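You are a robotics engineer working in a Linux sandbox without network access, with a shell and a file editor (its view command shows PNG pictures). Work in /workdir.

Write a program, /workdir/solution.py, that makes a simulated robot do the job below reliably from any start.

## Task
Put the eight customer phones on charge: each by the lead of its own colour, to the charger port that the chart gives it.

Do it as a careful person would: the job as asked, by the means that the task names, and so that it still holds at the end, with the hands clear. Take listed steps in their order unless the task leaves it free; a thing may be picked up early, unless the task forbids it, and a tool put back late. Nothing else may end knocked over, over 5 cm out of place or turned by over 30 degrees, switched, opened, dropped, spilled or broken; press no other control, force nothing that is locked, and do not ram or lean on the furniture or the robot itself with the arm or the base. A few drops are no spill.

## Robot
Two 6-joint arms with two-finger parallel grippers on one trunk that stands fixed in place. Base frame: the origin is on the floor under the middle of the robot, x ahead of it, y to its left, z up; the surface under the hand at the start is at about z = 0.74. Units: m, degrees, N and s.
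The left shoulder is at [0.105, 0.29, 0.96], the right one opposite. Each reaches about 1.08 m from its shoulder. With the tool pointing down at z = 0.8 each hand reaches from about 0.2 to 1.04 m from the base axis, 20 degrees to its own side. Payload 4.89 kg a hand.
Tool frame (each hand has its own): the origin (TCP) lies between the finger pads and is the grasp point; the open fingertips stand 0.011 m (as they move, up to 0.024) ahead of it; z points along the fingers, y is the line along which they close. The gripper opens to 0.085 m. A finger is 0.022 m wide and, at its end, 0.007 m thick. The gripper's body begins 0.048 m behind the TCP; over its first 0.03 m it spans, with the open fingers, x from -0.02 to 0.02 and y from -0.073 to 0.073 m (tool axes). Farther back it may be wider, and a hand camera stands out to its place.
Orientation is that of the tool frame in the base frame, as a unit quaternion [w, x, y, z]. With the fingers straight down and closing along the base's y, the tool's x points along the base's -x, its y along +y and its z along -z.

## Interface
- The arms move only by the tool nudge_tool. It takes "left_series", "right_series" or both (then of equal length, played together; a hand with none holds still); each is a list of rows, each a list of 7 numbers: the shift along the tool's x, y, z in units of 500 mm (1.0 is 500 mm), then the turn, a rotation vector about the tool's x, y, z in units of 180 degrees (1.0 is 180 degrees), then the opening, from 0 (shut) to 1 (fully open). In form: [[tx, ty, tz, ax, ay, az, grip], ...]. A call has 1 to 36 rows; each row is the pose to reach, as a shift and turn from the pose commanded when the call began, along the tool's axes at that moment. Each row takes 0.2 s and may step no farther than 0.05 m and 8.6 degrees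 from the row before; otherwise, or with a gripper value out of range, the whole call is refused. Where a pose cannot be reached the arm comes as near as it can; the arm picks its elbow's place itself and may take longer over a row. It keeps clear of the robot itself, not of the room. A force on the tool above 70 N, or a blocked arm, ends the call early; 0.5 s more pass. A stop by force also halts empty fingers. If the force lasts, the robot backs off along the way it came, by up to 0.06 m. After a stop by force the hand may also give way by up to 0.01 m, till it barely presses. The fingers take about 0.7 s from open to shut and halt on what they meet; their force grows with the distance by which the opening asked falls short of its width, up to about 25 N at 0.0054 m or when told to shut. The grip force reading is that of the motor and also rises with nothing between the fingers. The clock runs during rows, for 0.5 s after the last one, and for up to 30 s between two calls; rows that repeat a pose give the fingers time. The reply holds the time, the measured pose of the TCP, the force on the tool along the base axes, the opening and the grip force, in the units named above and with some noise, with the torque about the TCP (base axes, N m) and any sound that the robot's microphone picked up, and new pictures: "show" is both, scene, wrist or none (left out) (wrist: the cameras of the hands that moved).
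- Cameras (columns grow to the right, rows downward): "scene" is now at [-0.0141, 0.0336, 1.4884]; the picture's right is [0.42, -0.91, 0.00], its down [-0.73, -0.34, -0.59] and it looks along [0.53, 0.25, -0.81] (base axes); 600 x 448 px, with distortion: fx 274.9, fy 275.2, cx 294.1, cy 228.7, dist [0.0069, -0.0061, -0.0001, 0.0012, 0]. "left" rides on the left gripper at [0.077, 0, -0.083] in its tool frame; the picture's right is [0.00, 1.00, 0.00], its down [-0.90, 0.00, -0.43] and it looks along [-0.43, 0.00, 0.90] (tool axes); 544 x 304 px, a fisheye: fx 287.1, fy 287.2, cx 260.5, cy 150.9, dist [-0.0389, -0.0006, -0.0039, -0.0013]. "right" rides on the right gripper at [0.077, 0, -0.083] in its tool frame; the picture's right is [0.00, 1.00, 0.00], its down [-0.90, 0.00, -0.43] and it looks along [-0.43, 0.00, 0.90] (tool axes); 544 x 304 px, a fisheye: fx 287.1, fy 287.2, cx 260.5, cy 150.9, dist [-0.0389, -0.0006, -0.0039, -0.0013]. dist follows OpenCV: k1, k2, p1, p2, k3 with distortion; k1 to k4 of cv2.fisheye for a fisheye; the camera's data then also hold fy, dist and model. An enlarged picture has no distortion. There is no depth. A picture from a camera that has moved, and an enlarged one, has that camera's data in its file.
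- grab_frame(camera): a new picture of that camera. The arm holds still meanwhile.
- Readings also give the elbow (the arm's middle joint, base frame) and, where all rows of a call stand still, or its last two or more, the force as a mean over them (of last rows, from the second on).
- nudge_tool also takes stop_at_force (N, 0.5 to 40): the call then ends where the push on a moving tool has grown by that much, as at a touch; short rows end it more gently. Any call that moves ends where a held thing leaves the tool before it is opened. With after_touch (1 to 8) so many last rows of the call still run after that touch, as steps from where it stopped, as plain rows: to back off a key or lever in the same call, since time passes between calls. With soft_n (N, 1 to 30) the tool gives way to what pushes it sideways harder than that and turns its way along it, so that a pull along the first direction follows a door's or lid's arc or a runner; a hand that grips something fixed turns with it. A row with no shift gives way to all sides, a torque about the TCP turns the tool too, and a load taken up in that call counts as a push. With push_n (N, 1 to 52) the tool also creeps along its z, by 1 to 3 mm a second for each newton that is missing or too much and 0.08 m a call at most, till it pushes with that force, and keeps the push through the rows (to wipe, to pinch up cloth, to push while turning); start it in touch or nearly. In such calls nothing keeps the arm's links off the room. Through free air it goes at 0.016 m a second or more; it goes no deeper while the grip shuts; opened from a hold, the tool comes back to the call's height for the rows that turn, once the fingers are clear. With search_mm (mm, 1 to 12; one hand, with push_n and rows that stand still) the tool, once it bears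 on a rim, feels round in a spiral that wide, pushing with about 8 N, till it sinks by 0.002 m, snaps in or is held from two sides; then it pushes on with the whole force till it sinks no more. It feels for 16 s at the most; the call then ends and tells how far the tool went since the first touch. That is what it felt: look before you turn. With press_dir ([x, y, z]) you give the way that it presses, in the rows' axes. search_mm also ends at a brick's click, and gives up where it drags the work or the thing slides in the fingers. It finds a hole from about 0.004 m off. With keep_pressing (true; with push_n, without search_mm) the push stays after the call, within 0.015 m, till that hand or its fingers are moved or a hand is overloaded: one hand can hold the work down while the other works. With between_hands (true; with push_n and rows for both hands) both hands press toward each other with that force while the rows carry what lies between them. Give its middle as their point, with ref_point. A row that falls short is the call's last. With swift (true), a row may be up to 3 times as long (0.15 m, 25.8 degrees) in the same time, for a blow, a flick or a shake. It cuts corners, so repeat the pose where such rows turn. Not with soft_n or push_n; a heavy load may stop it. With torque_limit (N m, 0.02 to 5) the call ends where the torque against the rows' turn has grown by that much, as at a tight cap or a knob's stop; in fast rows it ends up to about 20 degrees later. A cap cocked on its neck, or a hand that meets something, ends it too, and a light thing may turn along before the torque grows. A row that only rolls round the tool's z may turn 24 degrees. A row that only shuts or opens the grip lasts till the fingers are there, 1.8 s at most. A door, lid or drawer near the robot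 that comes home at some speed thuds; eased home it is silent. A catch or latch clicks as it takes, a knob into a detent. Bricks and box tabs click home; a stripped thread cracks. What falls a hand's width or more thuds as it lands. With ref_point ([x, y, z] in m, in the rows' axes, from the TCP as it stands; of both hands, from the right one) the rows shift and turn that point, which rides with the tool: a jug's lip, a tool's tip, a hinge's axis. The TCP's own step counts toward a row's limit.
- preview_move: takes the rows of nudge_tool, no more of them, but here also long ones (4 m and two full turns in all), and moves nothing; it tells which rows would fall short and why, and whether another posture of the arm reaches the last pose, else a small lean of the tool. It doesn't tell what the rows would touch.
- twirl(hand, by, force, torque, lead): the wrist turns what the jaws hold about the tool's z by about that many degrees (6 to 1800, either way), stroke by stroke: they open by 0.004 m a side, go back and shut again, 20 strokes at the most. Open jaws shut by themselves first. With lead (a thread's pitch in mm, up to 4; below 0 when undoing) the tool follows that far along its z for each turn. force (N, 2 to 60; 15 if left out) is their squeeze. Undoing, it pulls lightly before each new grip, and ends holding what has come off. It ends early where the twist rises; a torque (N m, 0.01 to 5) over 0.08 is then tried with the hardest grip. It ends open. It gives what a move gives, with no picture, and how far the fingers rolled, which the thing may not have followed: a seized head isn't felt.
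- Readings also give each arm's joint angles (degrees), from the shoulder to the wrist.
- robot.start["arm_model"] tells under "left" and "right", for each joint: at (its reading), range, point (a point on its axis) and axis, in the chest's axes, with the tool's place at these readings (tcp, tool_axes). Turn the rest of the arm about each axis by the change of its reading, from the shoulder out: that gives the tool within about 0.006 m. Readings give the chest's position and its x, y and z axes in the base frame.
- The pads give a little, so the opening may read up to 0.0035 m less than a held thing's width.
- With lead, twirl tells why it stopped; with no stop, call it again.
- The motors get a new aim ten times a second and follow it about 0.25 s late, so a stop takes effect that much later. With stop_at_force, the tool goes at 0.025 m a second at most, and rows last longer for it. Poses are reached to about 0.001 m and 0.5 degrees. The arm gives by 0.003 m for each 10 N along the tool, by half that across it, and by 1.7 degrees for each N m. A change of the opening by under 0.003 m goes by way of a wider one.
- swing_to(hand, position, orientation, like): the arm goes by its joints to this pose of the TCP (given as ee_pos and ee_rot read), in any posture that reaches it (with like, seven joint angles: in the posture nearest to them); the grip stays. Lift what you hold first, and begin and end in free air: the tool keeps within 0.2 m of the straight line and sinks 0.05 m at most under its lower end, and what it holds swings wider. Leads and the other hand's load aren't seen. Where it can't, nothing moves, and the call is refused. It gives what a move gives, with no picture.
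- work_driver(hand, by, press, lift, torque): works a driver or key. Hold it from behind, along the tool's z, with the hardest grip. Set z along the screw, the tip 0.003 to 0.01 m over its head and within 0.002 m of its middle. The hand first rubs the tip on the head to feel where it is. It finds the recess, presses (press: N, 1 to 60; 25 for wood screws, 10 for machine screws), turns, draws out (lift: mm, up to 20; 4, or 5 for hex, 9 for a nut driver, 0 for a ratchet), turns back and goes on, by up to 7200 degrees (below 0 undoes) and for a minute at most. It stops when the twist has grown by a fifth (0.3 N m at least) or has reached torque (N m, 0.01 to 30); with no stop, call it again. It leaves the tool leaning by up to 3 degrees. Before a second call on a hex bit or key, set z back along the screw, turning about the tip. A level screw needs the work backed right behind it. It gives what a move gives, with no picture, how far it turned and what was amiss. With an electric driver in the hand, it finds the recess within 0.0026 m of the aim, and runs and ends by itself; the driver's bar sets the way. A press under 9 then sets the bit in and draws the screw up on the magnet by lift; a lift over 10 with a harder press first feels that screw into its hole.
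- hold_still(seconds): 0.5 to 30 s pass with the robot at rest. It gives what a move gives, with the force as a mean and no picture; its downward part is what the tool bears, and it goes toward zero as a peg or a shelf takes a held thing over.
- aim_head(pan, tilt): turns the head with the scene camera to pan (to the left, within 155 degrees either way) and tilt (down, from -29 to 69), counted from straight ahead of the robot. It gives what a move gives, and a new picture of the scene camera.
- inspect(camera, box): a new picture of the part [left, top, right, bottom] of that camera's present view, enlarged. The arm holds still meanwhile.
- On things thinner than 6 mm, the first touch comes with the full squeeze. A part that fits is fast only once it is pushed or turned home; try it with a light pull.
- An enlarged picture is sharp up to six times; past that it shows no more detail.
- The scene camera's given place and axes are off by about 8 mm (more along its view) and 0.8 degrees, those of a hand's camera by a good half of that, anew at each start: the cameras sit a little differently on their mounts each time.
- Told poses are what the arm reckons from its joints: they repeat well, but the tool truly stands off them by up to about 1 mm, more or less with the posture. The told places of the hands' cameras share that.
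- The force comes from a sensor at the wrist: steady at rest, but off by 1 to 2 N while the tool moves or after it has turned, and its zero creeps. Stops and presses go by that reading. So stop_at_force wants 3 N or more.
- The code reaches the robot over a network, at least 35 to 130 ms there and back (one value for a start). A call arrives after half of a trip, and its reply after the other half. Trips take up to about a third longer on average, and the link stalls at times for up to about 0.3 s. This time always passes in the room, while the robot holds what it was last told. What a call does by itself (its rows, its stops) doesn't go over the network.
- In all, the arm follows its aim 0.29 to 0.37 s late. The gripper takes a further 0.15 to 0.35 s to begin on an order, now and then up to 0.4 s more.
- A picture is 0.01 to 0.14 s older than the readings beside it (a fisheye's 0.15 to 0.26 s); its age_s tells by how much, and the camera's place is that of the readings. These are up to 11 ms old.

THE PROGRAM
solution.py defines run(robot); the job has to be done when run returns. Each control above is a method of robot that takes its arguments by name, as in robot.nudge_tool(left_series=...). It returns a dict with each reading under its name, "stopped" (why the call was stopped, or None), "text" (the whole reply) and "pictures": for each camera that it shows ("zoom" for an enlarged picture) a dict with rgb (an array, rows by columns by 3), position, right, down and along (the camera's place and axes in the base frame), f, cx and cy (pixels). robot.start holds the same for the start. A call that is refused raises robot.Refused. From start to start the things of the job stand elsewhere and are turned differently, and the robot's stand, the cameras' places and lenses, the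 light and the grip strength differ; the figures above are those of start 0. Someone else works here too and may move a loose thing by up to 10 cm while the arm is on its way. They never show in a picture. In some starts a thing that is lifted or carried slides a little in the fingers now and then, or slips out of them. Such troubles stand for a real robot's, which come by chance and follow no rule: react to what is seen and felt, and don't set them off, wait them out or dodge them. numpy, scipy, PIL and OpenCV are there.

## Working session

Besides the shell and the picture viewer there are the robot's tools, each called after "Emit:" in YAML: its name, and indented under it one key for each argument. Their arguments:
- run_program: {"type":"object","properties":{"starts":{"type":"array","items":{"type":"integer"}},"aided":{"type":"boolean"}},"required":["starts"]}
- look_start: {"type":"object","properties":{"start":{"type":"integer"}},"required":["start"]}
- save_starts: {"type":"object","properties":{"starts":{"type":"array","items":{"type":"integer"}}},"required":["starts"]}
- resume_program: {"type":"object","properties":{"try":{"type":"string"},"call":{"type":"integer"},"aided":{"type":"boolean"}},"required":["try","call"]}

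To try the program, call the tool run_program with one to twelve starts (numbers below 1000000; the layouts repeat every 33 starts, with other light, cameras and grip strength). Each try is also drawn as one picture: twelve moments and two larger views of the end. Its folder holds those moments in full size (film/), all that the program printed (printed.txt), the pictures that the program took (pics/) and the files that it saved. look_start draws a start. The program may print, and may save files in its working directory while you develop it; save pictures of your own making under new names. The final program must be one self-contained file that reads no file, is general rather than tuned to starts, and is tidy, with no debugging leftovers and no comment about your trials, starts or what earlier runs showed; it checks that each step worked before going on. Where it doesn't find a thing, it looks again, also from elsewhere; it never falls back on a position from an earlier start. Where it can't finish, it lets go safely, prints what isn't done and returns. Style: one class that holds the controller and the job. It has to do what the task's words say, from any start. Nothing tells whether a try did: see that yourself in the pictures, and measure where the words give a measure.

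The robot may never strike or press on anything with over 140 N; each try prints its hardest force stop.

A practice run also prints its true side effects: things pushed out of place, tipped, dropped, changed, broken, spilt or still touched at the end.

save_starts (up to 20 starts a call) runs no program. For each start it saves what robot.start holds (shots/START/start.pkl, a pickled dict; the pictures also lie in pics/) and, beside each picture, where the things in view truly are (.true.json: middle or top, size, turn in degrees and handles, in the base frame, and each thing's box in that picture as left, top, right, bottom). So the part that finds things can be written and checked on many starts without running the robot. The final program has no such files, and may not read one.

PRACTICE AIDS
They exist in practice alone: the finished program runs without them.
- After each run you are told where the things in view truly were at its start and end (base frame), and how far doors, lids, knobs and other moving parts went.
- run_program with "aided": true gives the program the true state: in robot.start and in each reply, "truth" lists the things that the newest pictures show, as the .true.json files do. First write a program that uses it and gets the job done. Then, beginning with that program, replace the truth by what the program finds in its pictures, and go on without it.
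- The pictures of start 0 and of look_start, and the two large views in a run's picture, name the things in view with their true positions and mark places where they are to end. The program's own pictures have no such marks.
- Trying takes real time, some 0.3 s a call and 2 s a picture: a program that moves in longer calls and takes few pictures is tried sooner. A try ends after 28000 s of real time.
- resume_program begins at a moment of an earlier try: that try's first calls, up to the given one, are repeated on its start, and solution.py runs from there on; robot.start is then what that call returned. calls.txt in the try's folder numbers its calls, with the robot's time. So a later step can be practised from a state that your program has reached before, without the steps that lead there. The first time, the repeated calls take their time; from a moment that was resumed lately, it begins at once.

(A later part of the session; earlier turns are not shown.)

```bash
cd /workdir && sed -n 1,430p src/e_main.py
```

```text
class PhoneCharger:
    """The robot's controller and the job. Poses are in the station's frame unless named told."""

    def __init__(self, robot):
        self.robot, self.reading = robot, robot.start
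        self.lenses = dict(robot.start["pictures"])
        self.random = np.random.default_rng(0)
        self.table = colour_table()
        self.aim = {hand: self.told(hand) for hand in HANDS}
        self.opening = dict.fromkeys(HANDS, FULL_OPENING)
        self.mount = {camera: np.eye(4) for camera in (*HANDS, "scene")}
        self.station = dict(self.mount)
        self.hand, self.calibrated, self.held = "left", set(), None
        self.ends, self.surveys, self.pops = [], [], 0
        self.troubles = RuntimeError, robot.Refused

    # ------------------------------------------------------------ moving

    def call(self, control, **arguments):
        """Uses a control of the robot, and listens for plugs that come out."""
        reply = getattr(self.robot, control)(**arguments)
        self.pops += "pop" in re.findall(r"\w+", reply["text"])
        return reply

    def told(self, hand):
        w, x, y, z = self.reading[hand + "_ee_rot"]
        return pose(self.reading[hand + "_ee_pos"], Rotation.from_quat([x, y, z, w]).as_matrix())

    def tool(self, hand=None):
        hand = hand or self.hand
        return np.linalg.inv(self.station[hand]) @ self.told(hand)

    def joints(self, hand, frames):
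        return inverse(hand, self.station[hand] @ frames)

    def width(self):
        return self.reading[self.hand + "_gripper_width"]

    def force(self):
        return np.array(self.reading[self.hand + "_wrist_force"])

    def play(self, frames, opening=None, **options):
        """Takes the working hand through these poses, one a row. Tells why it stopped, if it did."""
        hand = self.hand
        if opening is not None:
            self.opening[hand] = opening
        frames = self.station[hand] @ np.array(frames)
        for part in np.array_split(frames, -(-len(frames) // 36)):
            steps = np.linalg.inv(self.aim[hand]) @ part
            rows = np.c_[steps[:, :3, 3] / 0.5,
                         Rotation.from_matrix(steps[:, :3, :3]).as_rotvec() / np.pi,
                         np.full(len(part), self.opening[hand] / FULL_OPENING)]
            self.reading = self.call("nudge_tool", **{hand + "_series": rows.tolist()}, **options)
            told = self.told(hand)
            distance, angle = apart(part[-1], told)
            followed = distance < 0.8 * MM and angle < 0.6 or "stop_at_force" in options
            self.aim[hand] = part[-1] if followed and not self.reading["stopped"] else told
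            if self.reading["stopped"]:
                return self.reading["stopped"]
        return None

    def glide(self, *goals, step=0.03, opening=None, **options):
        """A short move along straight lines."""
        frames = [np.linalg.inv(self.station[self.hand]) @ self.aim[self.hand]]
        for goal in goals:
            distance, angle = apart(frames[-1], goal)
            count = int(np.ceil(max(distance / step, angle / 6, 1)))
            share, start = np.arange(1, count + 1)[:, None] / count, frames[-1]
            turn = Rotation.from_matrix(start[:3, :3].T @ goal[:3, :3]).as_rotvec()
            frames += list(start @ twist(share * np.append(into(start, goal[:3, 3]), turn)))
        return self.play(frames[1:], opening, **options)

    def set_fingers(self, opening):
        self.play([np.linalg.inv(self.station[self.hand]) @ self.aim[self.hand]], opening)

    def phones(self):
        kinds = [COLOURS[end.colour] for end in self.ends if end.name == "phone"]
        return [box_at(slot, kind.half, 0.006, 0, kind.height)
                for slot, kind in zip(SLOTS, kinds or [COLOURS["blue"]] * 8)]

    def seated_plugs(self):
        return [box_at(end.socket, *abs(end.seats[0, :2, 1:3]) @ [end.shape.width, end.shape.thick] / 2,
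                       0, end.shape.length + SLEEVE.length) for end in self.ends if end.seated]

    def loops(self):
        """Boxes in which the cables of finished leads are likely to arch."""
        return [(-0.02, 0.14, min(end.socket[1], end.other.socket[1]) - 0.005,
                 max(end.socket[1], end.other.socket[1]) + 0.05, 0.0, 0.24)
                for end in self.ends if end.seated and end.name == "phone"]

    def room(self, hand, frames, opening):
        """For tool poses: the room to spare (negative: it collides), and how deep in the loops."""
        joints = self.joints(hand, frames)
        within = ((joints > JOINT_LOW) & (joints < JOINT_HIGH)).all(-1)
        room, tangle = np.full(within.shape, -1.0), np.zeros(within.shape)
        if not within.any():
            return room, tangle
        station, balls, other = self.station[hand], tool_balls(opening), HANDS[hand == "left"]
        tool = carried(frames[within], balls[:, :3])
        arm, arm_radii = arm_balls(hand, joints[within])
        arm = into(station, arm)
        moving = np.concatenate([tool[:, 12:], arm[:, :18]], 1)
        radii = np.append(balls[12:, 3] + 2 * MM, arm_radii[:18] + 0.01)
        rest = self.told(other) if hand == self.hand else pose(PARKED[other], FINGERS_DOWN)
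        others, other_radii = arm_balls(other, inverse(other, rest))
        others = into(station, np.vstack([others, out_of(rest, balls[12:, :3])]))
        boxes = [DESK, *WALLS, *FURNITURE, *self.phones(), *self.seated_plugs()]
        room[within] = np.min([
            (box_distance(tool[:, :12], boxes[1:]) - balls[:12, 3]).min(1),
            tool[:, :12, 2].min(1), (box_distance(moving, boxes) - radii).min(1),
            (box_distance(out_of(station, moving), TRUNK) - radii).min(1),
            ball_distance(moving, radii + 0.02, others, np.append(other_radii, balls[12:, 3])),
            ball_distance(moving[:, :-10], radii[:-10], arm[:, 18:], arm_radii[18:]),
            ball_distance(tool, balls[:, 3] + 0.01, arm[:, 8:15], arm_radii[8:15])], 0)
        tangle[within] = np.maximum(balls[:, 3] - box_distance(tool, self.loops()), 0).max(1)
        return room, tangle

    def effort(self, hand, frames, start=None):
        """How far the joints are from the start, in radians."""
        start = self.tool(hand) if start is None else start
        return np.nan_to_num(np.linalg.norm(
            self.joints(hand, frames) - self.joints(hand, start), axis=-1), nan=99)

    def leg(self, start, goal):
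        """Poses along a straight line, turning as they would if the joints ran evenly."""
        ends = self.joints(self.hand, np.array([start, goal]))
        count = int(max(apart(start, goal)[0] / 0.011, np.linalg.norm(ends[1] - ends[0]) / 0.03)) + 2
        turns = self.station[self.hand][:3, :3].T @ forward(
            self.hand, np.linspace(*ends, count))[:, :3, :3]
        return pose(np.linspace(start[:3, 3], goal[:3, 3], count), turns)[1:]

    def route(self, start, stops, goal, opening):
        """The cost and poses of a free way by these places; the tool leans there as it must."""
        hand, places = self.hand, [start[:3, 3]]
        for stop in (*stops, goal[:3, 3]):
            pieces = int(np.linalg.norm(stop - places[-1]) / 0.15) + 1 if stops else 1
            places += list(np.linspace(places[-1], stop, pieces + 1)[1:])
        direct = self.leg(start, goal)[:, :3, :3]
        bearing, lean = grid(range(0, 360, 45), (20, 40, 65)).T
        leans = np.vstack([[np.eye(3)], turned(bearing, lean) @ turned(-bearing)])
        turns = (leans[:, None] @ direct[np.linspace(0, len(direct) - 1, 6).astype(int)])
        layers = [start[None], *(pose(p, turns.reshape(-1, 3, 3)) for p in places[1:-1]), goal[None]]
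        joints = [np.nan_to_num(self.joints(hand, layer)) for layer in layers]
        tolls = []
        for k in range(1, len(layers)):
            room, tangle = self.room(hand, layers[k], opening)
            barred = (room < 0) & (k < len(layers) - 1)
            tolls.append(np.where(barred, np.inf, 150 * np.maximum(0.03 - room, 0) + 100 * tangle)
                         + ((joints[k - 1][:, None] - joints[k]) ** 2).sum(-1)
                         / (np.linalg.norm(places[k] - places[k - 1]) + 0.1))
        least = np.full(len(tolls), -MM)
        least[-1] += np.clip(self.room(hand, goal[None], opening)[0][0], -3 * MM, 0)
        least[0] = min(least[0], self.room(hand, start[None], opening)[0][0] - MM)
        for _ in range(8):
            total, before = np.zeros(1), []
            for toll in tolls:
                before.append((total[:, None] + toll).argmin(0))
                total = (total[:, None] + toll).min(0)
            if np.isinf(total[0]):
                break
            picks = [0]
            for links in reversed(before):
                picks.insert(0, links[picks[0]])
            legs = [self.leg(layers[k][picks[k]], layers[k + 1][picks[k + 1]])
                    for k in range(len(tolls))]
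            rooms = [self.room(hand, leg, opening) for leg in legs]
            blocked = [k for k, (room, _) in enumerate(rooms) if room.min() < least[k]]
            if not blocked:
                room, tangle = np.hstack(rooms)
                return len(room) + 300 * (np.maximum(0.012 - room, 0) + tangle).sum(), legs
            for k in blocked:
                near = [np.linalg.norm(joints[j] - joints[j][picks[j]], axis=1) < 0.45
                        for j in (k, k + 1)]
                tolls[k][np.ix_(*near)] = np.inf
        return np.inf, None

    def travel(self, goal, ways=None, opening=None, step=0.047):
        """Moves the working hand by the best of the given ways, or else over what is in its way."""
        start = self.tool()
        if ways is None:
            ways = [[]] + [[np.append(frame[:2, 3], height) for frame in (start, goal)
                            if frame[2, 3] < height] for height in (0.12, 0.3, 0.42)]
            ways.append([(start[:3, 3] + goal[:3, 3]) / 2])
        wide = opening or self.width()
        cost, legs = np.inf, None
        for stops in ways:
            if cost > 1.5 * len(self.leg(start, goal)) + 15:
                cost, legs = min((cost, legs), self.route(start, stops, goal, wide), key=lambda r: r[0])
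        if legs is None:
            raise RuntimeError("no free way for the arm")
        rows, last = [start], start
        for leg in legs:
            for frame in leg:
                distance, angle = apart(rows[-1], frame)
                if distance > step or angle > 7.8:
                    rows.append(last)
                last = frame
            rows.append(last)
        stopped = self.play([*rows[1:], goal], opening)
        if stopped or apart(self.tool(), goal)[0] > 0.012:
            raise RuntimeError(f"the arm did not arrive ({stopped or 'it fell short'})")

    def park(self):
        rest = np.linalg.inv(self.station[self.hand]) @ pose(PARKED[self.hand], FINGERS_DOWN)
        if apart(self.tool(), rest)[0] > 0.02:
            self.travel(rest)

    def use(self, hand):
        """Makes this the working hand, with the other one parked."""
        if hand != self.hand:
            self.park()
            self.hand = hand
        if hand not in self.calibrated:
            self.calibrate()

    # ------------------------------------------------------------ looking

    def look(self, point, radius, camera=None):
        """An enlarged picture of the surroundings of a point."""
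        camera = camera or self.hand
        lens, station = self.lenses[camera], self.station[camera]
        eye = view_of(lens).told
        if camera in HANDS:
            eye = self.told(camera) @ pose(HAND_CAMERA, HAND_CAMERA_AXES)
        ray = into(eye @ self.mount[camera], out_of(station, point))
        size = np.array(lens["rgb"].shape[1::-1])
        half = int(np.clip(lens["f"] * np.arctan(radius / np.linalg.norm(ray)), 45, size[1] / 2))
        corner = np.clip(lens_pixel(lens, ray), half, size - half).astype(int) - half
        reply = self.call("inspect", camera=camera, box=np.append(corner, corner + 2 * half).tolist())
        view = view_of(reply["pictures"]["zoom"])
        view.frame = np.linalg.inv(station) @ view.told @ self.mount[camera]
        return view

    def look_at_desk(self, point, radius):
        """A picture in which the leads' colours are labelled."""
        view = self.look(point, radius)
        solids = [box_corners(box) for box in FURNITURE + self.phones() + self.seated_plugs()]
        solids += [out_of(self.tool(), grid([-0.012, 0.012], [side * self.width() / 2, side * (
            self.width() / 2 + 0.009)], [-0.04, finger_reach(self.width())])) for side in (-1, 1)]
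        view.hidden = hidden_pixels(view, solids)
        view.colours = label_colours(view, self.table)
        view.labels = view.colours * ~view.hidden
        return view

    def viewpoint(self, hand, point, sights, distance, field, then=None):
        """The cost and tool pose of the handiest view of a point along one of these lines."""
        count = 4000
        yaw, bearing = self.random.uniform(-180, 180, (2, count))
        rots = (turned(bearing, 65 * self.random.random(count)) @ turned(yaw) @ FINGERS_DOWN)
        for k, near in enumerate((self.tool(hand), self.tool(hand) if then is None else then)):
            rots[k::6] = near[:3, :3] @ Rotation.from_rotvec(
                self.random.normal(0, 0.12, rots[k::6, 0].shape)).as_matrix()
        sights = sights[self.random.integers(len(sights), size=count)]
        rays = (sights[:, None] @ rots)[:, 0]
        seen = (abs(rays[:, 0] + 0.3) < field[0]) & (abs(rays[:, 1]) < field[1]) & (rays[:, 2] > 0)
        frames = pose(point - distance * sights - rots @ HAND_CAMERA, rots)[seen]
        room, tangle = self.room(hand, frames, FULL_OPENING)
        cost = self.effort(hand, frames) + 40 * tangle + np.where(room < 0.008, np.inf, 0)
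        if then is not None:
            cost += 1.2 * self.effort(hand, frames, then)
        return cost.min(), frames[cost.argmin()]

    def sights(self, least, most, bearing=(-180, 180)):
        """Random lines of sight that slant from the vertical by so many degrees."""
        return turned(self.random.uniform(*bearing, 200), -self.random.uniform(least, most, 200)) @ -UP

    def survey(self, spot, radius=0.17):
        """Pictures a part of the desk from above and remembers it."""
        options = []
        for hand, slant in product(HANDS, (8, 20, 35)):
            cost, frame = self.viewpoint(hand, spot, self.sights(0, slant), 0.4, (0.05, 0.2))
            options.append((cost + slant / 8 + 8 * (hand != self.hand), hand, frame))
        cost, hand, frame = min(options, key=lambda option: option[0])
        if np.isinf(cost):
            return None
        self.use(hand)
        self.travel(frame, opening=FULL_OPENING)
        view = self.look_at_desk(spot, radius)
        view.spot = spot
        self.surveys = [view] + [old for old in self.surveys if np.linalg.norm(old.spot - spot) > 0.04]
        return view

    def clutter(self, points, label):
        """For points on the desk: 1 where another lead was last seen, 0 where it was bare."""
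        clutter, unseen = np.full(points.shape[:-1], 0.15), np.ones(points.shape[:-1], bool)
        loose = [end.label for end in self.ends if not end.seated and end.label != label]
        for view in self.surveys:
            pixels = project(view, points * [1, 1, 0])
            shown = unseen & (sample((~view.hidden).astype(np.float32), pixels) > 0.5)
            taken = cv2.morphologyEx(np.isin(view.labels, loose).astype(np.float32),
                                     cv2.MORPH_OPEN, np.ones((2, 2)))
            clutter[shown] = sample(cv2.dilate(taken, np.ones((19, 19))), pixels)[shown]
            unseen &= ~shown
        barred = (box_distance(points, FURNITURE) < 0.005) | (
            box_distance(points * [1, 1, 0], [DESK]) > 0)
        return np.where(barred, 2.0, clutter)

    def find_station(self):
        """Places the station roughly with the head's camera, turning the head if need be."""
        for head in (None, (20, 48), (0, 45), (35, 50)):
            if head:
                self.aim_head(*head)
            station, likeness = find_station(view_of(self.lenses["scene"]))
            if likeness > 0.72:
                self.station = dict.fromkeys(self.station, station)
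                return
        raise RuntimeError("the charging station is not in sight")

    def aim_head(self, pan, tilt):
        self.reading = self.call("aim_head", pan=float(pan), tilt=float(tilt))
        self.lenses["scene"] = self.reading["pictures"]["scene"]

    def calibrate(self):
        """Fixes the station and the camera's mount for the working hand, by the charger's lamps."""
        hand, sightings = self.hand, []
        side = 1 if hand == "left" else -1
        wide = [(0, 0.36, 0.17, (0, 15), (-180, 180)), (0, 0.42, 0.2, (10, 30), (-60, 60))]
        close = [(0.06, 0.16, 0.05, (48, 58), (-15, 15)), (0.05, 0.19, 0.06, (35, 45), (50, 75)),
                 (0.06, 0.21, 0.06, (0, 15), (-180, 180)), (0.02, 0.19, 0.06, (30, 45), (-70, -30))]
        for k, (along, distance, radius, slant, bearing) in enumerate(2 * wide + 2 * close):
            if (k < 4) == bool(sightings):
                continue
            point = LAMPS.mean(0) + [0, side * along, 0]
            cost, frame = self.viewpoint(hand, point, self.sights(*slant, bearing), distance,
                                         (0.06, 0.2))
            if np.isinf(cost):
                continue
            self.travel(frame, opening=FULL_OPENING)
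            view, station = self.look(point, radius), self.station[hand]
            view.frame = station @ view.frame
            pixels = find_lamps(view, station[2, 3] + LAMPS[0, 2])
            if not sightings:
                station = match_lamp_row(view, pixels, station)
            if station is None or len(match_lamps(view, pixels, station)[0]) < 2:
                continue
            sightings.append((view, *match_lamps(view, pixels, station)))
            self.station[hand], self.mount[hand], miss = adjust(sightings, station)
            if len(sightings) > 4 and miss < 0.3:
                self.calibrated.add(hand)
                for camera in set(self.station) - self.calibrated:
                    self.station[camera] = self.station[hand]
                return
        raise RuntimeError("the charger's lamps were not made out")

    def read_colours(self, points, radius):
        """The colours of the chart's icons or of the phones, seen from the head."""
        for turn in (0, 12, -12):
            ray = out_of(self.station["scene"], points.mean(0)) - self.lenses["scene"]["position"]
            if turn or unit(ray) @ self.lenses["scene"]["along"] < 0.9:
                self.aim_head(np.degrees(np.arctan2(ray[1], ray[0])) + turn,
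                              np.degrees(np.arcsin(-unit(ray)[2])))
            names, mismatch = name_colours(self.look(points.mean(0), radius, "scene"), points, 0.025)
            if mismatch < 0.45:
                return names
        raise RuntimeError("the colours of the chart or the phones were not made out")

    def read_job(self):
        """Lists both ends of each lead with their sockets, from the left phone to the right."""
        self.ends, chart = [], self.read_colours(ICONS, 0.2)
        for slot, colour in zip(SLOTS, self.read_colours(SLOTS + [-0.028, 0, 0.12], 0.17)):
            kind, label = COLOURS[colour], list(COLOURS).index(colour) + 1
            pair = [Record(colour=colour, label=label, name=name, socket=socket, seated=None,
                           shape=Record(**vars(PLUGS[plug]), pale=colour == "white"), near=None,
                           laid=None,
                           seats=pose(socket, turned(np.array(yaws), 90)))
                    for name, plug, socket, yaws in (
                        ("charger", "usb", PORTS[chart.index(colour)], (0, 180)),
                        ("phone", kind.plug, slot + kind.height * UP,
                         (90, 270) if kind.plug == "flat" else range(0, 360, 15)))]
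            pair[0].other, pair[1].other = pair[1], pair[0]
            self.ends += pair

    def sightings_of(self, end, views):
        """The two likeliest poses of this plug or, if that is loose too, of the lead's other one."""
        found = []
        for view in views:
            spotted = {e.name: [] if e.seated else spot_plugs(view, e.label, e.shape, self.random)
                       for e in (end, end.other)}
            for which in (end, end.other):
                for likeness, plug in spotted[which.name]:
                    doubtful = any(
                        rival > likeness + (0.08 if which.name == "phone" else -0.08)
                        and apart(plug, other)[0] < 0.012 for rival, other in spotted[which.other.name])
                    if likeness > 0.72:
                        found.append((likeness - 0.3 * doubtful - 0.15 * (which is not end), which, plug))
        return [sighting[1:] for sighting in sorted(found, key=lambda sighting: -sighting[0])[:2]]

    def search(self, end):
        """Yields new pictures of where the lead may lie; with the places it covers, if it is central."""
        near, old = end.near, [view.spot for view in self.surveys]
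        trace = max((trace_lead(view, end.label) for view in self.surveys), key=len, default=[])
        if near is None and len(trace):
            near = trace.mean(0)
        likely = end.socket * [1, 2, 0] if near is None else near * [1, 1, 0]
        spots = sorted(SEARCH_SPOTS, key=lambda spot: np.linalg.norm(spot - likely) + 0.3 * any(
            near is None and np.allclose(spot, seen) for seen in old))
        for spot in spots if near is None else [likely, *spots]:
            if end.other.seated and np.linalg.norm((spot - end.other.socket)[:2]) > 0.3:
                continue
            for _ in range(2):
                view = self.survey(spot)
                if view is None:
                    break
                trace = [] if end.other.seated else trace_lead(view, end.label)
                middle = np.mean(trace, 0) * [1, 1, 0] if len(trace) else spot
                central, spot = np.linalg.norm(middle - spot) < 0.05, middle
                yield view, trace if central else []
                if central:
                    break

    # ------------------------------------------------------------ taking plugs up

    def approach(self, end, held):
        """For each way round: the tool's pose over the socket and with the plug home."""
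        home = end.seats @ np.linalg.inv(held)[..., None, :, :]
        back, height = (0.012, 0.19 - end.socket[2]) if end.name == "phone" else (0.025, 0.03)
        return shifted(home, back * unit(home[..., :3, 2] * [-1, -1, 0]) + height * UP), home

    def seat_costs(self, hand, end, held, width):
        """What it costs to plug in with such a hold, for each way round."""
        before, home = self.approach(end, held)
        room, tangle = self.room(hand, np.array([before, home, backed_off(home)]), width + 0.008)
        lean = unit(home[..., :3, 2] * [1, 1, 0])
        awkward = 4 * (1 - lean[..., 0]) if end.name == "charger" else 2 * (1 - lean[..., 1])
        lack = np.maximum(-room.min(0) / MM, 0)
        return np.where(lack > 5, np.inf, 8 * lack + awkward + 20 * tangle.mean(0))

    def choose_grip(self, end, plug, views=(), swivels=(0, 15, 30, 40, 50, 60)):
        """The best grip on a lying plug; direct if it can be plugged in with that grip."""
        best = None
```

```bash
cd /workdir && sed -n 430,860p src/e_main.py
```

```text
        best = None
        for swivel in sorted({*swivels, *(-swivel for swivel in swivels)}, key=abs):
            if best and best.cost < 8 + abs(swivel) / 10:
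                break
            grips = grips_of(end.shape, plug, swivel)
            tools, holds = np.array([(grip.tool, grip.held) for grip in grips]).swapaxes(0, 1)
            width = max(grip.width for grip in grips)
            for hand in HANDS:
                room, tangle = self.room(hand, np.array([tools, hovering(tools)]), width + 0.014)
                plugging = np.full(len(grips), np.inf)
                if not swivel and (end.name == "charger" or end.other.seated):
                    plugging = self.seat_costs(hand, end, holds, width).min(1)
                costs = (np.minimum(plugging, 7) + 0.5 * self.effort(hand, tools)
                         + 30 * tangle.max(0) + 2.5 * (hand != self.hand) + tightness(room.min(0)))
                for grip, cost, direct in zip(grips, costs, plugging < 7):
                    cost += grip.flaw + abs(grip.slope - (40 if direct else 85)) / 25
                    if cost < (best.cost if best else np.inf):
                        crowd, gap = finger_gap(views, grip)
                        if not best or cost + 40 * crowd < best.cost:
                            best = Record(**vars(grip), cost=cost + 40 * crowd, crowd=crowd, end=end,
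                                          opening=grip.width + 2 * gap, hand=hand, direct=direct)
        return best

    def line_up(self, end, plug):
        """Measures a plug from close by and ends hovering at it. Gives the grip, or None."""
        views, grip = [], self.choose_grip(end, plug)
        for _ in range(4):
            if grip is None:
                return None
            if grip.hand != self.hand:
                views = []
            self.use(grip.hand)
            hover, middle = hovering(grip.tool), out_of(plug, [-end.shape.length / 2, 0, 0])
            if not views:
                across = np.cross(middle - out_of(hover, HAND_CAMERA), plug[:3, 0])
                sights = self.sights(5, 42)
                sights = sights[np.argsort(-abs(sights @ across))]
                for count, distance in ((60, 0.2), (100, 0.28)):
                    cost, frame = self.viewpoint(self.hand, middle, sights[:count], distance,
                                                 (0.17, 0.55), hover)
                    if np.isfinite(cost):
                        self.travel(frame, opening=grip.width + 0.024)
                        views.append(self.look_at_desk(middle, 0.04))
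                        break
            self.travel(hover, opening=grip.width + 0.014)
            views.append(self.look_at_desk(middle, grip.width / 2 + 0.026))
            plug, share = measure_plug(views[-3:], end.label, end.shape, plug, self.random)
            if share < 0.55 or share < 0.8 and not end.other.seated and share < measure_plug(
                    views[-3:], end.label, end.other.shape, plug, self.random)[1]:
                return None
            grip = self.choose_grip(end, plug, views[-3:])
            if grip and grip.hand == self.hand:
                distance, angle = apart(hovering(grip.tool), hover)
                if distance < 0.02 and angle < 20:
                    return grip if grip.crowd < 0.12 else None
        return None

    def line_up_on_cable(self, end, view, trace):
        """Hovers at a free stretch of the lead's cable. Gives the grip, or None."""
        cable = Record(name="cable", colour=end.colour, label=end.label, shape=CABLE, other=end)
        grips = [self.choose_grip(cable, stretch, [view])
                 for stretch in straight_stretches(trace, self.random)[:15]]
        grip = min((grip for grip in grips if grip and grip.crowd < 0.05),
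                   key=lambda grip: grip.cost - 200 * grip.opening, default=None)
        if grip:
            self.use(grip.hand)
            self.travel(hovering(grip.tool), opening=grip.opening)
        return grip

    def find_grip(self, end):
        """Hovers at the plug, or else at the lead's other plug or its cable. None if it can't."""
        earlier = self.sightings_of(end, self.surveys) if end.near is None else []
        if end.laid is not None:
            earlier, end.laid = [(end, end.laid)], None
        for which, plug in earlier:
            if grip := self.line_up(which, plug):
                return grip
        tried = []
        for view, trace in self.search(end):
            for which, plug in self.sightings_of(end, [view]):
                if all(which is not other or apart(plug, old)[0] > 0.01 for other, old in tried):
                    tried.append((which, plug))
                    if grip := self.line_up(which, plug):
                        return grip
            if len(trace) and (grip := self.line_up_on_cable(end, view, trace)):
                return grip
        return None

    def holding(self):
        shape = self.held.end.shape
        return (max(shape.thick - 2.5 * MM, 0.8 * MM) < self.width()
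                < max(shape.width, self.held.width) + 1.8 * MM)

    def close_on(self, grip):
        self.held = grip
        self.set_fingers(0.0)
        if not self.holding():
            raise RuntimeError("the fingers did not close on it")

    def pick(self, grip):
        """Goes down from hovering and takes hold; for a cable, right down to the desk."""
        self.glide(shifted(grip.tool, 0.016 * UP), opening=grip.opening)
        before = self.force()
        self.glide(grip.tool, grip.tool, step=0.007)
        if self.force()[2] - before[2] > (6 if grip.direct else 11):
            raise RuntimeError("a finger came down on something")
        if grip.end.name == "cable":
            self.glide(shifted(grip.tool, -5 * MM * UP), step=MM, stop_at_force=3)
        self.close_on(grip)
        grip.held = squeezed(grip.end.shape, grip.held, self.width())

    def unplug(self, end):
        """Draws a plug out with the grip that put it in; a phone is leant so that its slot holds it."""
        grip = end.seated
        self.use(grip.hand)
        self.travel(backed_off(grip.tool), opening=grip.width + 0.006)
        self.glide(grip.tool, grip.tool, step=0.01)
        self.close_on(grip)
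        leant = shifted(grip.tool, [0, 5 * MM * (end.name == "phone") * np.sign(grip.tool[1, 2]), 0])
        self.glide(leant, shifted(leant, 0.02 * UP), step=0.004)
        if not self.pops:
            self.glide(grip.tool, step=0.003, stop_at_force=10)
            raise RuntimeError(f"its plug did not come out of the {end.name}")
        self.pops, end.seated, grip.direct = 0, None, False
        self.glide(shifted(grip.tool, [-0.08, 0, 0.05] if end.name == "charger" else 0.06 * UP))

    # ------------------------------------------------------------ carrying and laying out

    def carry(self, stops, goal):
        """Brings the held plug by these places to the goal, lifting a loose lead clear first."""
        if self.tool()[2, 3] < 0.05:
            self.glide(hovering(self.tool()), step=0.02)
        here = self.tool()[:3, 3]
        ways = [stops, [here + 0.04 * UP, *stops], [stop + 0.02 * UP for stop in stops]]
        if not self.held.end.other.seated:
            ways = []
            for height, wide in product((0.38, 0.33, 0.27), (0.24, 0.19)):
                way = [(min(here[0], 0.24), here[1])]
                if here[0] > -0.04:
                    side = np.copysign(wide, here[1])
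                    way += [(min(here[0], 0.2), side), (-0.1, side)]
                way = [np.append(place, height) for place in way]
                ways.append([here - 0.05 * self.tool()[:3, 2], *way, *stops])
        self.travel(goal, ways, step=0.035)
        if not self.holding():
            raise RuntimeError("it slipped out of the fingers")

    def overpass(self, end):
        """Places by which a lead's loose end rises to its socket, with the cable kept in front."""
        across = end.socket[1] - 0.012
        stops = [np.array([-0.11, (across + end.other.socket[1]) / 2, 0.2]),
                 np.array([-0.01, across, 0.25])]
        return stops if end.name == "phone" else stops[:1]

    def lying_places(self, count=2500):
        """Random ways to put the held plug down, the best first: costs, plug and tool poses."""
        grip, end, draw = self.held, self.held.end, self.random.uniform
        shape, tied = end.shape, end.other.seated
        places, yaw = draw((-0.25, -0.34, 0), (-0.08, 0.28, 0), (count, 3)), draw(0, 360, count)
        if tied:
            bearing = draw(155, 205, count)
            places = end.other.socket * [1, 1, 0] + 0.22 * turned(bearing)[:, :, 0]
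            yaw = bearing + draw(-20, 20, count)
        flat = grip.skew if shape.width == shape.thick else 180 * round(grip.skew / 180)
        bank = (grip.skew - flat) * self.random.choice([0, 0, 0.33, 0.67, 1], count)
        plugs = pose(places + breadth(shape, bank + 90)[:, None] / 2 * UP, turned(yaw, 0, flat + bank))
        tools = plugs @ np.linalg.inv(grip.held)
        lowest = carried(tools, finger_corners(grip.width + 0.01))[..., 2].min(1)
        tools = shifted(tools, np.maximum(1.2 * MM - lowest, 0)[:, None] * UP)
        if end.name == "cable":
            plugs = pose(places, turned(yaw + 90))
        strip = grid(np.linspace(-0.08 if tied else -0.33, 0.02, 16), (-0.02, 0, 0.02), [0])
        cover = self.clutter(carried(plugs, strip), end.label).mean(1)
        room = self.room(self.hand, np.array([tools, hovering(tools)]), grip.width + 0.014)[0].min(0)
        costs = 20 * cover + self.effort(self.hand, tools) + abs(bank) / 12
        return [(costs[k], plugs[k], tools[k]) for k in np.argsort(costs) if room[k] > 0]

    def lay_out(self):
        """Puts the held lead down flat in front of the charger, ready for a better grip."""
        end, tied = self.held.end, self.held.end.other.seated
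        wanted = end if tied or end.name == "charger" else end.other
        options = []
        for cost, plug, tool in self.lying_places()[:120:3]:
            lying = plug if wanted is end else plug @ pose([-0.32, 0, 0], turned(180))
            after = self.choose_grip(wanted, lying, swivels=[0])
            options.append((cost + (after.cost if after else 20), plug, tool, lying))
            if len(options) > 10 and min(option[0] for option in options) < cost + 3:
                break
        if not options:
            raise RuntimeError("there is no room to lay it out")
        _, plug, tool, lying = min(options, key=lambda option: option[0])
        stops = [tool[:3, 3] + 0.03 * UP]
        if not tied:
            stops.insert(0, stops[0] + 0.3 * UP - 0.27 * plug[:3, 0])
        elif self.tool()[0, 3] > 0 and self.tool()[2, 3] > 0.1:
            stops = self.overpass(end)[::-1] + stops
        self.carry(stops, shifted(tool, 0.01 * UP))
        self.glide(tool, step=0.005)
        self.release(0.014, hovering(tool))
        wanted.near = (plug[:3, 3] + 2 * lying[:3, 3]) / 3
        wanted.laid = plug if end.name == "charger" else None

    def release(self, gap, away):
        self.set_fingers(self.held.width + gap)
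        self.held = None
        self.glide(away, step=0.02)

    def withdraw(self):
        """Backs the open hand away wrist first, so that no cable stays hooked over it."""
        swings = twist(self.random.normal(0, 0.35, (400, 6)) * np.repeat([0, 1], 3))
        frames = self.tool() @ swings @ pose([0, 0, -0.08])
        room, tangle = self.room(self.hand, frames, self.width())
        costs = self.effort(self.hand, frames) + 30 * tangle + tightness(room - 0.01)
        with suppress(*self.troubles):
            self.travel(frames[costs.argmin()], [[]] if np.isfinite(costs.min()) else [])

    # ------------------------------------------------------------ plugging in

    def landing(self, end):
        """The way from the port to a bare place where the loose end can be taken up again."""
        options, tied = [], Record(**{**vars(end.other), "other": Record(seated=True)})
        for bearing in range(140, 231, 10):
            plug = pose(end.socket * [1, 1, 0] + 5 * MM * UP, turned(bearing)) @ pose([0.2, 0, 0])
            spots = out_of(plug, grid(np.linspace(-0.06, 0.05, 8), np.linspace(-0.04, 0.04, 5), [0]))
            grip = self.choose_grip(tied, plug, swivels=[0])
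            options.append((10 * self.clutter(spots, end.label).mean() + abs(bearing - 190) / 40
                            + (grip.cost if grip else 20) / 3, bearing))
        return turned(min(options)[1])[:, 0]

    def check_hold(self):
        """Measures again how the plug sits in the fingers."""
        tool, grip, shape = self.tool(), self.held, self.held.end.shape
        grip.held = squeezed(shape, grip.held, self.width())
        guess = tool @ grip.held
        view = self.look(out_of(guess, [-shape.length / 2, 0, 0]), 0.028)
        view.pads = Record(tool=tool, gap=self.width())
        across = 1 - 0.6 * abs(grip.held[1, 1:3])
        spread = np.array([1.5 * MM, *0.5 * MM * across, 0.05, *0.04 * across[::-1]])
        changes = np.diag([2.5 * MM, 2 * MM, 2 * MM, 0, 0.09, 0.09])[[0, 1, 2, 4, 5]]
        best = 0.7
        for change in (np.zeros(6), *changes, *-changes, *2 * changes, *-2 * changes):
            plug, share = fit_plug([view], shape, about_middle(guess, shape, change), spread)
            share -= 0.04 * change.any()
            if share > best:
                best, grip.held = share, squeezed(shape, np.linalg.inv(tool) @ plug, self.width())
            if best > 0.85:
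                break

    def best_seat(self):
        """The handiest way round for the held plug, and the tool's pose over the socket."""
        grip, end = self.held, self.held.end
        before, home = self.approach(end, grip.held)
        costs = (self.seat_costs(self.hand, end, grip.held, grip.width)
                 + 0.4 * self.effort(self.hand, home))
        if np.isinf(costs.min()) or not self.holding():
            raise RuntimeError("it has shifted in the fingers")
        return end.seats[costs.argmin()], before[costs.argmin()]

    def push_home(self, seat):
        """Feels for the socket with the held plug, pushes it in and tells whether it snapped."""
        held, tip = self.held.held, self.held.end.shape.tip[-1, 0]
        home = seat @ np.linalg.inv(held)
        above, mouth = shifted(home, (tip + 2.5 * MM) * UP), tip - 2.5 * MM

        def height():
            return (self.tool() @ held)[2, 3] - seat[2, 3]

        def risen():
            return shifted(self.tool(), (above - self.tool())[2, 3] * UP)

        def snapped():
            return "snap" in self.reading["text"] and height() < tip - MM

        def press(*way, force):
            self.glide(*way, shifted(way[-1], -(tip + 0.012) * UP), step=0.002, stop_at_force=force)
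            return snapped()

        self.glide(shifted(home, height() * UP), above, above, step=0.015)
        aim, dips = shifted(above, (above - self.tool())[:3, 3] * [0.8, 0.8, 0]), []
        for offset in PROBES:
            start = shifted(aim, offset + 0.5 * MM * unit(home[:3, 2] * [1, 1, 0]))
            if press(risen(), start, start, force=10) or height() < mouth and press(self.tool(), force=25):
                return True
            dips.append((height(), start))
            if sum(depth < mouth for depth, _ in dips) > 1:
                break
        depth, start = min(dips, key=lambda dip: dip[0])
        self.glide(risen(), start, step=0.004)
        if depth > mouth and self.held.end.name == "phone":
            return False
        self.play([start] * 3, push_n=18, search_mm=4, press_dir=(-home[2, :3]).tolist())
        return snapped() or height() < mouth and press(self.tool(), force=25)

    def clear_socket(self, seat, before):
        """Brushes cables off the socket with the plug's tip, then looks whether a phone has moved."""
        end = self.held.end
        over = shifted(seat @ np.linalg.inv(self.held.held), (end.shape.tip[-1, 0] + 1.5 * MM) * UP)
        self.glide(shifted(self.tool(), 0.008 * UP), over, shifted(over, [0.016, 0, 0]),
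                   shifted(over, [-0.016, 0, 0]), over, step=0.005, stop_at_force=8)
        self.glide(before, before, step=0.015)
        if end.name == "phone":
            place = spot_socket(self.look(end.socket, 0.025), end.socket, end.shape)
            if place is not None:
                end.seats[:, :3, 3] = place

    def insert(self):
        """Carries the held plug to its socket, plugs it in and lets go."""
        grip, end = self.held, self.held.end
        if end.other.seated:
            stops = self.overpass(end)
        else:
            outward, foot = self.landing(end), end.socket * [1, 1, 0]
            end.other.near = foot + 0.19 * outward
            stops = [foot + 0.29 * outward + 0.3 * UP, foot + 0.2 * outward + 0.165 * UP]
        self.carry(stops, self.best_seat()[1])
        for _ in range(3):
            if self.pops:
                raise RuntimeError("a plug was heard to come out")
            self.check_hold()
            seat, before = self.best_seat()
            if apart(before, self.tool())[1] > 20:
                self.travel(before)
            if self.push_home(seat):
                end.seated, grip.tool = grip, self.tool()
                self.release(0.008, backed_off(grip.tool))
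                self.withdraw()
                return
            self.clear_socket(seat, before)
        raise RuntimeError("its plug did not go into the socket")

    # ------------------------------------------------------------ the job

    def check_plugs(self):
        """Looks at the seated plugs from a few sides, and strikes off those that are not there."""
        for end in self.ends:
            end.seen = 0.0 if end.seated else 1.0
        views = 0
        for bearing in (35, -35, 55, -55, 20, -20):
            doubtful = [end for end in self.ends if end.seen < 0.75]
            if not doubtful or views > 2:
                break
            cost, frame = self.viewpoint(
                self.hand, np.mean([end.socket for end in doubtful], 0),
                self.sights(42, 58, (bearing - 8, bearing + 8)), 0.38, (0.1, 0.3))
            if np.isfinite(cost):
                self.travel(frame, opening=FULL_OPENING)
                view, views = None, views + 1
                for end in doubtful:
                    if view is None or not in_picture(view, project(view, end.socket), 80):
                        view = self.look_at_desk(end.socket - [0, 0.04, 0], 0.13)
                    end.seen = max(end.seen, standing_share(view, end))
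        for end in sorted(self.ends, key=lambda end: end.seen):
            if views > 1 and end.seen < (0.75 if self.pops > 0 else 0.1):
                print(f"The {end.colour} lead has come out of the {end.name}.")
                end.seated, end.near, self.pops = None, end.socket, self.pops - 1
        self.pops = 0

    def connect(self, pair):
        """Plugs one lead into the charger and then into its phone."""
        for _ in range(10):
            try:
                if self.pops:
                    self.check_plugs()
                end = next((end for end in pair if not end.seated), None)
                if end is None:
                    return
                if grip := self.find_grip(end):
                    self.pick(grip)
                elif end.other.seated:
                    self.unplug(end.other)
                else:
                    print(f"The {end.colour} lead was not found where it can be gripped.")
                    return
                if self.held.direct:
                    self.insert()
                else:
                    self.lay_out()
            except self.troubles as trouble:
                print(f"The {pair[0].colour} lead: {trouble}.")
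                for either in pair:
                    either.near = self.tool()[:3, 3]
                self.recover()

    def recover(self):
        """Puts down what the fingers still hold and gets them clear."""
        for _ in range(3):
            if self.held and self.width() > 0.8 * MM and self.tool()[2, 3] > 0.04:
                if not getattr(self.held.end, "seated", None):
                    with suppress(*self.troubles):
                        self.lay_out()
        with suppress(*self.troubles):
            if self.held:
                self.release(0.008, hovering(self.tool()))
            else:
                self.glide(hovering(self.tool()))

    def prepare(self):
        self.find_station()
        for self.hand in HANDS[::-1]:
            self.park()
        self.read_job()
        self.use("left")
        self.survey(SEARCH_SPOTS[2])

    def done(self):
        return self.ends and all(end.seated for end in self.ends) and not self.pops

    def run(self):
        for _ in range(4):
            try:
                if not self.calibrated:
                    self.prepare()
                for end in self.ends[::2]:
                    self.connect((end, end.other))
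                self.check_plugs()
                self.park()
            except self.troubles as trouble:
                print(f"Trouble: {trouble}.")
                self.recover()
                continue
            if self.done():
                print("All eight phones are on charge.")
                return
        undone = [f"the {end.colour} lead to the {end.name}" for end in self.ends if not end.seated]
        print("Not done:", ", ".join(undone) or ("the last check" if self.ends else "all leads"))


def run(robot):
    PhoneCharger(robot).run()
```

```bash
cd /workdir && cat src/z_dev.py tmp/main.py mk.sh tmp/ed.py tmp/env.py; cat tmp/lg2.sh tmp/lg3.sh tmp/lg4.sh; ls; ls tries* 2>/dev/null | tail -20
```

```text
import pickle, time, functools, traceback, zlib
np.set_printoptions(suppress=True, linewidth=200)
SAVE = True; LIMIT = 1e9
def E(F): return '(%.1f %.1f %.1f | %.0f %.0f %.0f)' % (*F[:3, 3] * 1000, *(Rotation.from_matrix(F[:3, :3] @ turned(0, 0.001)).as_euler('ZYX', degrees=True)))
def D(A, B): G = np.linalg.inv(A) @ B; return '(%.1f %.1f %.1f | %.1f %.1f %.1f)' % (*G[:3, 3] * 1000, *np.degrees(Rotation.from_matrix(G[:3, :3]).as_rotvec()))
class Counted:
    def __init__(s, r): s.r, s.n = r, 0
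    def __getattr__(s, k):
        a = getattr(s.r, k)
        if k in ('start', 'Refused'): return a
        def f(**kw): s.n += 1; return a(**kw)
        return f
class Dev(PhoneCharger):
    def __init__(s, robot):
        global JOB; JOB = s; s.t0 = time.time(); s.npic = 0; s.notes = []
        super().__init__(Counted(robot))
    def log(s, *a): print('[%d %.0f %.0f]' % (s.robot.n, s.reading['clock'], time.time() - s.t0), *a, flush=True, file=open('log.txt', 'a') if SAVE else None)
    def play(s, frames, opening=None, **o):
        if s.reading['clock'] > LIMIT: raise TimeoutError
        r = super().play(frames, opening, **o)
        extra = [l for l in s.reading['text'].split('\n') if l and not l.startswith(('left_', 'right_', 'clock', 'chest', 'head p', 'left joints', 'right joints'))]
        s.log('  mv', s.hand[0], len(frames), E(s.tool() @ pose(rot=FINGERS_DOWN)), 'err', ((s.tool() - frames[-1])[:3, 3] * 1000).round(1), 'F', s.force(), 'w %.1f' % (s.width() * 1000), *(extra or [r or '']))
        return r
    def look(s, *a, **k):
        v = super().look(*a, **k); s.npic += 1; v.n = s.npic; v.tool = s.tool(); v.width = s.width(); s.keep(v); return v
    def look_at_desk(s, *a, **k):
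        v = super().look_at_desk(*a, **k); s.keep(v); return v
    def keep(s, v):
        if SAVE: open('v%03d.pkz' % v.n, 'wb').write(zlib.compress(pickle.dumps(dict(vars(v), rgb=v.rgb.astype(np.uint8))), 1))
    def survey(s, *a, **k):
        v = super().survey(*a, **k); s.log('survey', a[0].round(2), v and v.n); return v
    def calibrate(s):
        super().calibrate(); s.log('calibrated', s.hand, D(np.eye(4), s.station[s.hand]), D(np.eye(4), s.mount[s.hand]))
    def note(s, k, end): s.notes.append('%s:%s' % (k, end.colour[:2] + end.name[:2]))
    def told_grip(s, g): s.log('GRIP', g and '%s %s direct %d slope %d side %d width %.0f open %.0f crowd %.2f flaw %.1f skew %.0f sw %d cost %.1f' % (g.end.name, g.hand, g.direct, g.slope, g.side, g.width * 1000, g.opening * 1000, g.crowd, g.flaw, g.skew, g.swivel, g.cost)); return g
    def line_up(s, end, plug): s.log('line up', end.colour, end.name, E(plug)); return s.told_grip(super().line_up(end, plug))
    def line_up_on_cable(s, end, *a): s.note('CABLE', end); return s.told_grip(super().line_up_on_cable(end, *a))
    def connect(s, pair):
        s.log('=====', pair[0].colour); super().connect(pair); s.log('DONE' if pair[1].seated else 'FAILED', pair[0].colour); after_lead(s, pair)
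    def lay_out(s): s.log('lay out'); s.held.end.name == 'charger' or s.note('lay', s.held.end); return super().lay_out()
    def unplug(s, end): s.log('UNPLUG'); s.note('UNPLUG', end); return super().unplug(end)
    def landing(s, end): r = super().landing(end); s.log('landing %.0f' % (np.degrees(np.arctan2(r[1], r[0])) % 360)); return r
    def push_home(s, seat):
        n = s.robot.n; r = super().push_home(seat); s.log('PUSH', r, 'calls', s.robot.n - n, D(seat, s.tool() @ s.held.held))
        if not r: s.note('MISS', s.held.end)
        return r
    def check_hold(s):
        old = s.held.held; FITS.clear(); r = super().check_hold(); s.log('hold v%d' % s.npic, D(old, s.held.held), '%.2f %.2f n%d' % (FITS[0], max(FITS), len(FITS))); mark([s.npic], s.held.end.shape, s.tool() @ s.held.held); return r
    def check_plugs(s):
        s.log('CHECK pops', s.pops); super().check_plugs(); s.log('seen', *['%.2f' % e.seen for e in s.ends], 'v%d' % s.npic)
    def clear_socket(s, *a):
        v = s.look(s.held.end.socket, 0.035); s.log('miss v%d' % v.n); super().clear_socket(*a)
    def recover(s): m = traceback.format_exc().split('\n')[-2]; s.log('TROUBLE', m); s.notes.append('T:' + '_'.join(m.split()[1:5])); return super().recover()
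def after_lead(job, pair): pass
FITS = []; MARKS = []
def mark(ns, shape, F):
    MARKS.append((ns, vars(shape), F))
    if SAVE: pickle.dump(MARKS, open('marks.pkl', 'wb'))
def spy(name, show):
    f = globals()[name]
    def g(*a, **k): r = f(*a, **k); show(r, *a); return r
    globals()[name] = g
spy('fit_plug', lambda r, *a: FITS.append(r[1]))
spy('measure_plug', lambda r, vs, l, sh, *a: (JOB.log('measured', [v.n for v in vs], E(r[0]), '%.2f' % r[1]), mark([v.n for v in vs], sh, r[0])))
spy('spot_plugs', lambda r, v, l, sh, *a: r and JOB.log(' spotted v%d w%.0f' % (v.n, sh.width * 1000), *['%.2f%s' % (q, E(F)) for q, F in r]))
spy('spot_socket', lambda r, v, p, *a: JOB.log('socket v%d' % v.n, None if r is None else ((r - p) * 1000).round(1)))
spy('adjust', lambda r, si, *a: JOB.log(' adjust', [len(x[1]) for x in si], '%.2f' % r[2], D(np.eye(4), r[0]), D(np.eye(4), r[1])))
spy('name_colours', lambda r, *a: JOB.log('colours', *r[0], '%.2f' % r[1]))
def run(robot):
    job = Dev(robot)
    try: main(job)
    except Exception: job.log(traceback.format_exc()); job.notes.append('CRASH')
    m = ('END seated', sum(bool(e.seated) for e in job.ends), 'pics', job.npic, 'real %.0f' % (time.time() - job.t0), *job.notes); job.log(*m); SAVE and print(*m)
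def main(job): job.run()
LIMIT = 1500
def after_lead(job, pair):
    if job.robot.n > getattr(job, 'shot', 0): v = job.look(np.array([0.02, 0.0, 0.1]), 0.3, 'scene'); job.log('scene v%d' % v.n); job.shot = job.robot.n
def main(job):
    global LIMIT
    try: job.run()
    except TimeoutError: job.log('TIMEOUT'); job.notes.append('TIMEOUT')
    v = job.look(np.array((0.05, 0, 0.1)), 0.2, 'scene'); job.log('final scene v%d' % v.n); job.notes.append('|%.0f|' % job.reading['clock'])
    if job.done() and job.reading['clock'] < 950:
        LIMIT = job.reading['clock'] + 260
        end = job.ends[job.robot.n % 16]; grip = end.seated; job.log('===== SABOTAGE', end.colour, end.name)
        job.unplug(end)
        job.carry([job.tool()[:3, 3] + 0.02 * UP], shifted(job.tool(), [-0.1 if end.name == 'phone' else -0.005, 0, 0])); job.release(0.01, backed_off(job.tool())); job.withdraw()
        end.seated, job.pops = grip, 1
        try: job.run()
        except TimeoutError: job.log('TIMEOUT'); job.notes.append('TIMEOUT')
        v = job.look(np.array((0.05, 0, 0.1)), 0.2, 'scene'); job.log('repair scene v%d' % v.n)
cd /workdir; cat src/[a-z]_*.py > tmp/all.py; cat tmp/all.py "$@" > solution.py; python -m py_compile solution.py; rm -rf __pycache__
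import re
def sub(f, a, b, count=1):
    p='/workdir/src/'+f+'.py'; s=open(p).read()
    assert s.count(a)>=1, ('missing', a[:60]); assert count!=1 or s.count(a)==1, ('many', a[:60])
    open(p,'w').write(s.replace(a,b))
def fn(f, name, new):
    """replace a def (method or function) by name; new may be ''"""
    p='/workdir/src/'+f+'.py'; L=open(p).read().split('\n')
    idx=[i for i,l in enumerate(L) if re.match(r'( {4})?def %s\('%name,l)]; assert len(idx)==1,(name,idx)
    i=idx[0]; ind=len(L[i])-len(L[i].lstrip()); k=i+1
    while k<len(L) and (not L[k].strip() or len(L[k])-len(L[k].lstrip())>ind): k+=1
    if new:
        while not L[k-1].strip(): k-=1
    L[i:k]=new.strip('\n').split('\n') if new else []
    open(p,'w').write('\n'.join(L))
import glob,sys,pickle,zlib,time
exec(compile(''.join(open(f).read() for f in sorted(glob.glob('/workdir/src/[a-y]_*.py'))),'/workdir/tmp/all.py','exec'))
exec(open('/workdir/tmp/dv.py').read())
np.set_printoptions(suppress=True,linewidth=200)
def LV(d,n):
    v=Record(**pickle.loads(zlib.decompress(open(glob.glob(f'/workdir/runs/{d}/v{n:03d}.pkz')[0],'rb').read()))); v.rgb=v.rgb.astype(np.float32); v.pads=getattr(v,'pads',None); return v
def E(F): return '(%.1f %.1f %.1f | %.0f %.0f %.0f)' % (*F[:3, 3] * 1000, *(Rotation.from_matrix(F[:3, :3] @ turned(0, 0.001)).as_euler('ZYX', degrees=True)))
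def BGR(v,t=''):
    im=v.rgb[...,::-1].astype(np.uint8).copy(); cv2.putText(im,str(t),(5,22),0,.8,(0,255,0),2); return im

def D(A, B): G = np.linalg.inv(A) @ B; return '(%.1f %.1f %.1f | %.1f %.1f %.1f)' % (*G[:3, 3] * 1000, *np.degrees(Rotation.from_matrix(G[:3, :3]).as_rotvec()))
def JOBFOR(n):
    exec(open('/workdir/tmp/fake.py').read(),globals())
    f=Fake(n); j=PhoneCharger(f); j.station=dict.fromkeys(j.station,f.S)
    for h in HANDS: f.T[h]=pose(PARKED[h],FINGERS_DOWN)
    j.reading=f.reply(); j.read_job(); return f,j
def WHY(j,hand,F,opening):
    q=j.joints(hand,F)
    if not ((q>JOINT_LOW)&(q<JOINT_HIGH)).all(): return 'J'+''.join(str(i+1) for i in range(6) if not JOINT_LOW[i]<q[i]<JOINT_HIGH[i])
    b=tool_balls(opening); t=out_of(F,b[:,:3]); a,r=arm_balls(hand,q); a=into(j.station[hand],a)[:18]
    P=np.vstack([t,a]); R=np.r_[b[:12,3],b[12:,3]+2*MM,r[:18]+.01]; names=['pad']*12+['fing']*10+['body']*6+['cam']*2+['conn']*2+['wrist']*8+['fore']*7+['elbow']*3
    boxes=dict(desk=[DESK],wall=WALLS[:1],back=WALLS[1:],charger=[CHARGER],rack=[RACK],chart=CHART,feet=FURNITURE[-4:-2],other=FURNITURE[-2:],phones=j.phones()); out=[]
    for k,bx in boxes.items():
        d=box_distance(P,bx)-R
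        if k=='desk': d[:12]=1
        if d.min()<0: out.append('%s/%s%.0f'%(names[d.argmin()],k,d.min()*1000))
    return ','.join(out) or 'ok%.0f'%(j.room(hand,F[None],opening)[0][0]*1000)
import re
def JOBRUN(d,upto=None):
    f,j=JOBFOR(0); L=open(f'/workdir/runs/{d}/log.txt').read()
    a=[float(x) for x in re.search(r'calibrated left \(([^)]*)\)',L).group(1).replace('|','').split()]
    S=pose(np.array(a[:3])/1000,turned(a[5])); j.station=dict.fromkeys(j.station,S)
    for e in j.ends:
        if (e.colour,e.name)==upto: break
        e.seated=upto and Record()
    return j,e
def HELD(d,n):
    M=pickle.load(open(f'/workdir/runs/{d}/marks.pkl','rb')); m=[m for m in M if n in m[0]][-1]; v=LV(d,n); return np.linalg.inv(v.tool)@m[2],v.width
sh /workdir/tmp/lg.sh $1 | grep -v -e ' mv ' -e spotted -e 'line up' -e 'scene v' -e colours -e 'final' -e 'lay out' -e DONE | sed -E 's/^\[([0-9]+) [0-9]+ [0-9]+\]/\1/; s/ width [0-9]+ open/ o/; s/ crowd -0.01//; s/(charger|phone) left //; s/direct /d/; s/slope /s/; s/side /x/; s/RuntimeError: //; s/measured \[([0-9]+, )*([0-9]+)\]/m\2/; s/([0-9]{2,})\.[0-9]/\1/g' | awk '/GRIP|landing|PUSH|survey/{sub(/^[0-9]+ /,""); printf " ; %s",$0; next}{printf "\n%s",$0}' | cut -c1-260
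sh /workdir/tmp/lg.sh $1 | awk -v a=$2 -v b=$3 '{n=substr($1,2)+0; if(n>=a&&n<=b)print}' | sed -E 's/^\[([0-9]+) ([0-9]+) [0-9]+\]/\1 \2/'
# one lead, very compact: sh tmp/lg4.sh RUN colour
sh /workdir/tmp/lg2.sh $1 | awk -v c="$2" '/=====/{on=($0 ~ c); if(on&&seen++&&!ENVIRON["ALL"])on=0} on' | grep -v -e ' miss v' -e ' socket v' | sed -E 's/ (crowd 0.00|flaw 0.0|sw 0)//g; s/ cost [0-9.]+//; s/GRIP /G /; s/survey/sv/g; s/hold (v[0-9]+) \([^)]*\) [0-9.]+ ([0-9.]+) n[0-9]+/h\1 \2/; s/PUSH (.)[a-z]+ calls ([0-9]+) \(([^ ]+)[^)]*\)/\1\2(\3)/; s/ ; landing [0-9]+//; s/skew /k/; s/ o [0-9]+//; s/ 0\. ?\]/]/g; s/0\././g'
mk.sh
pics
runs
shots
solution.py
src
start0
tmp
```

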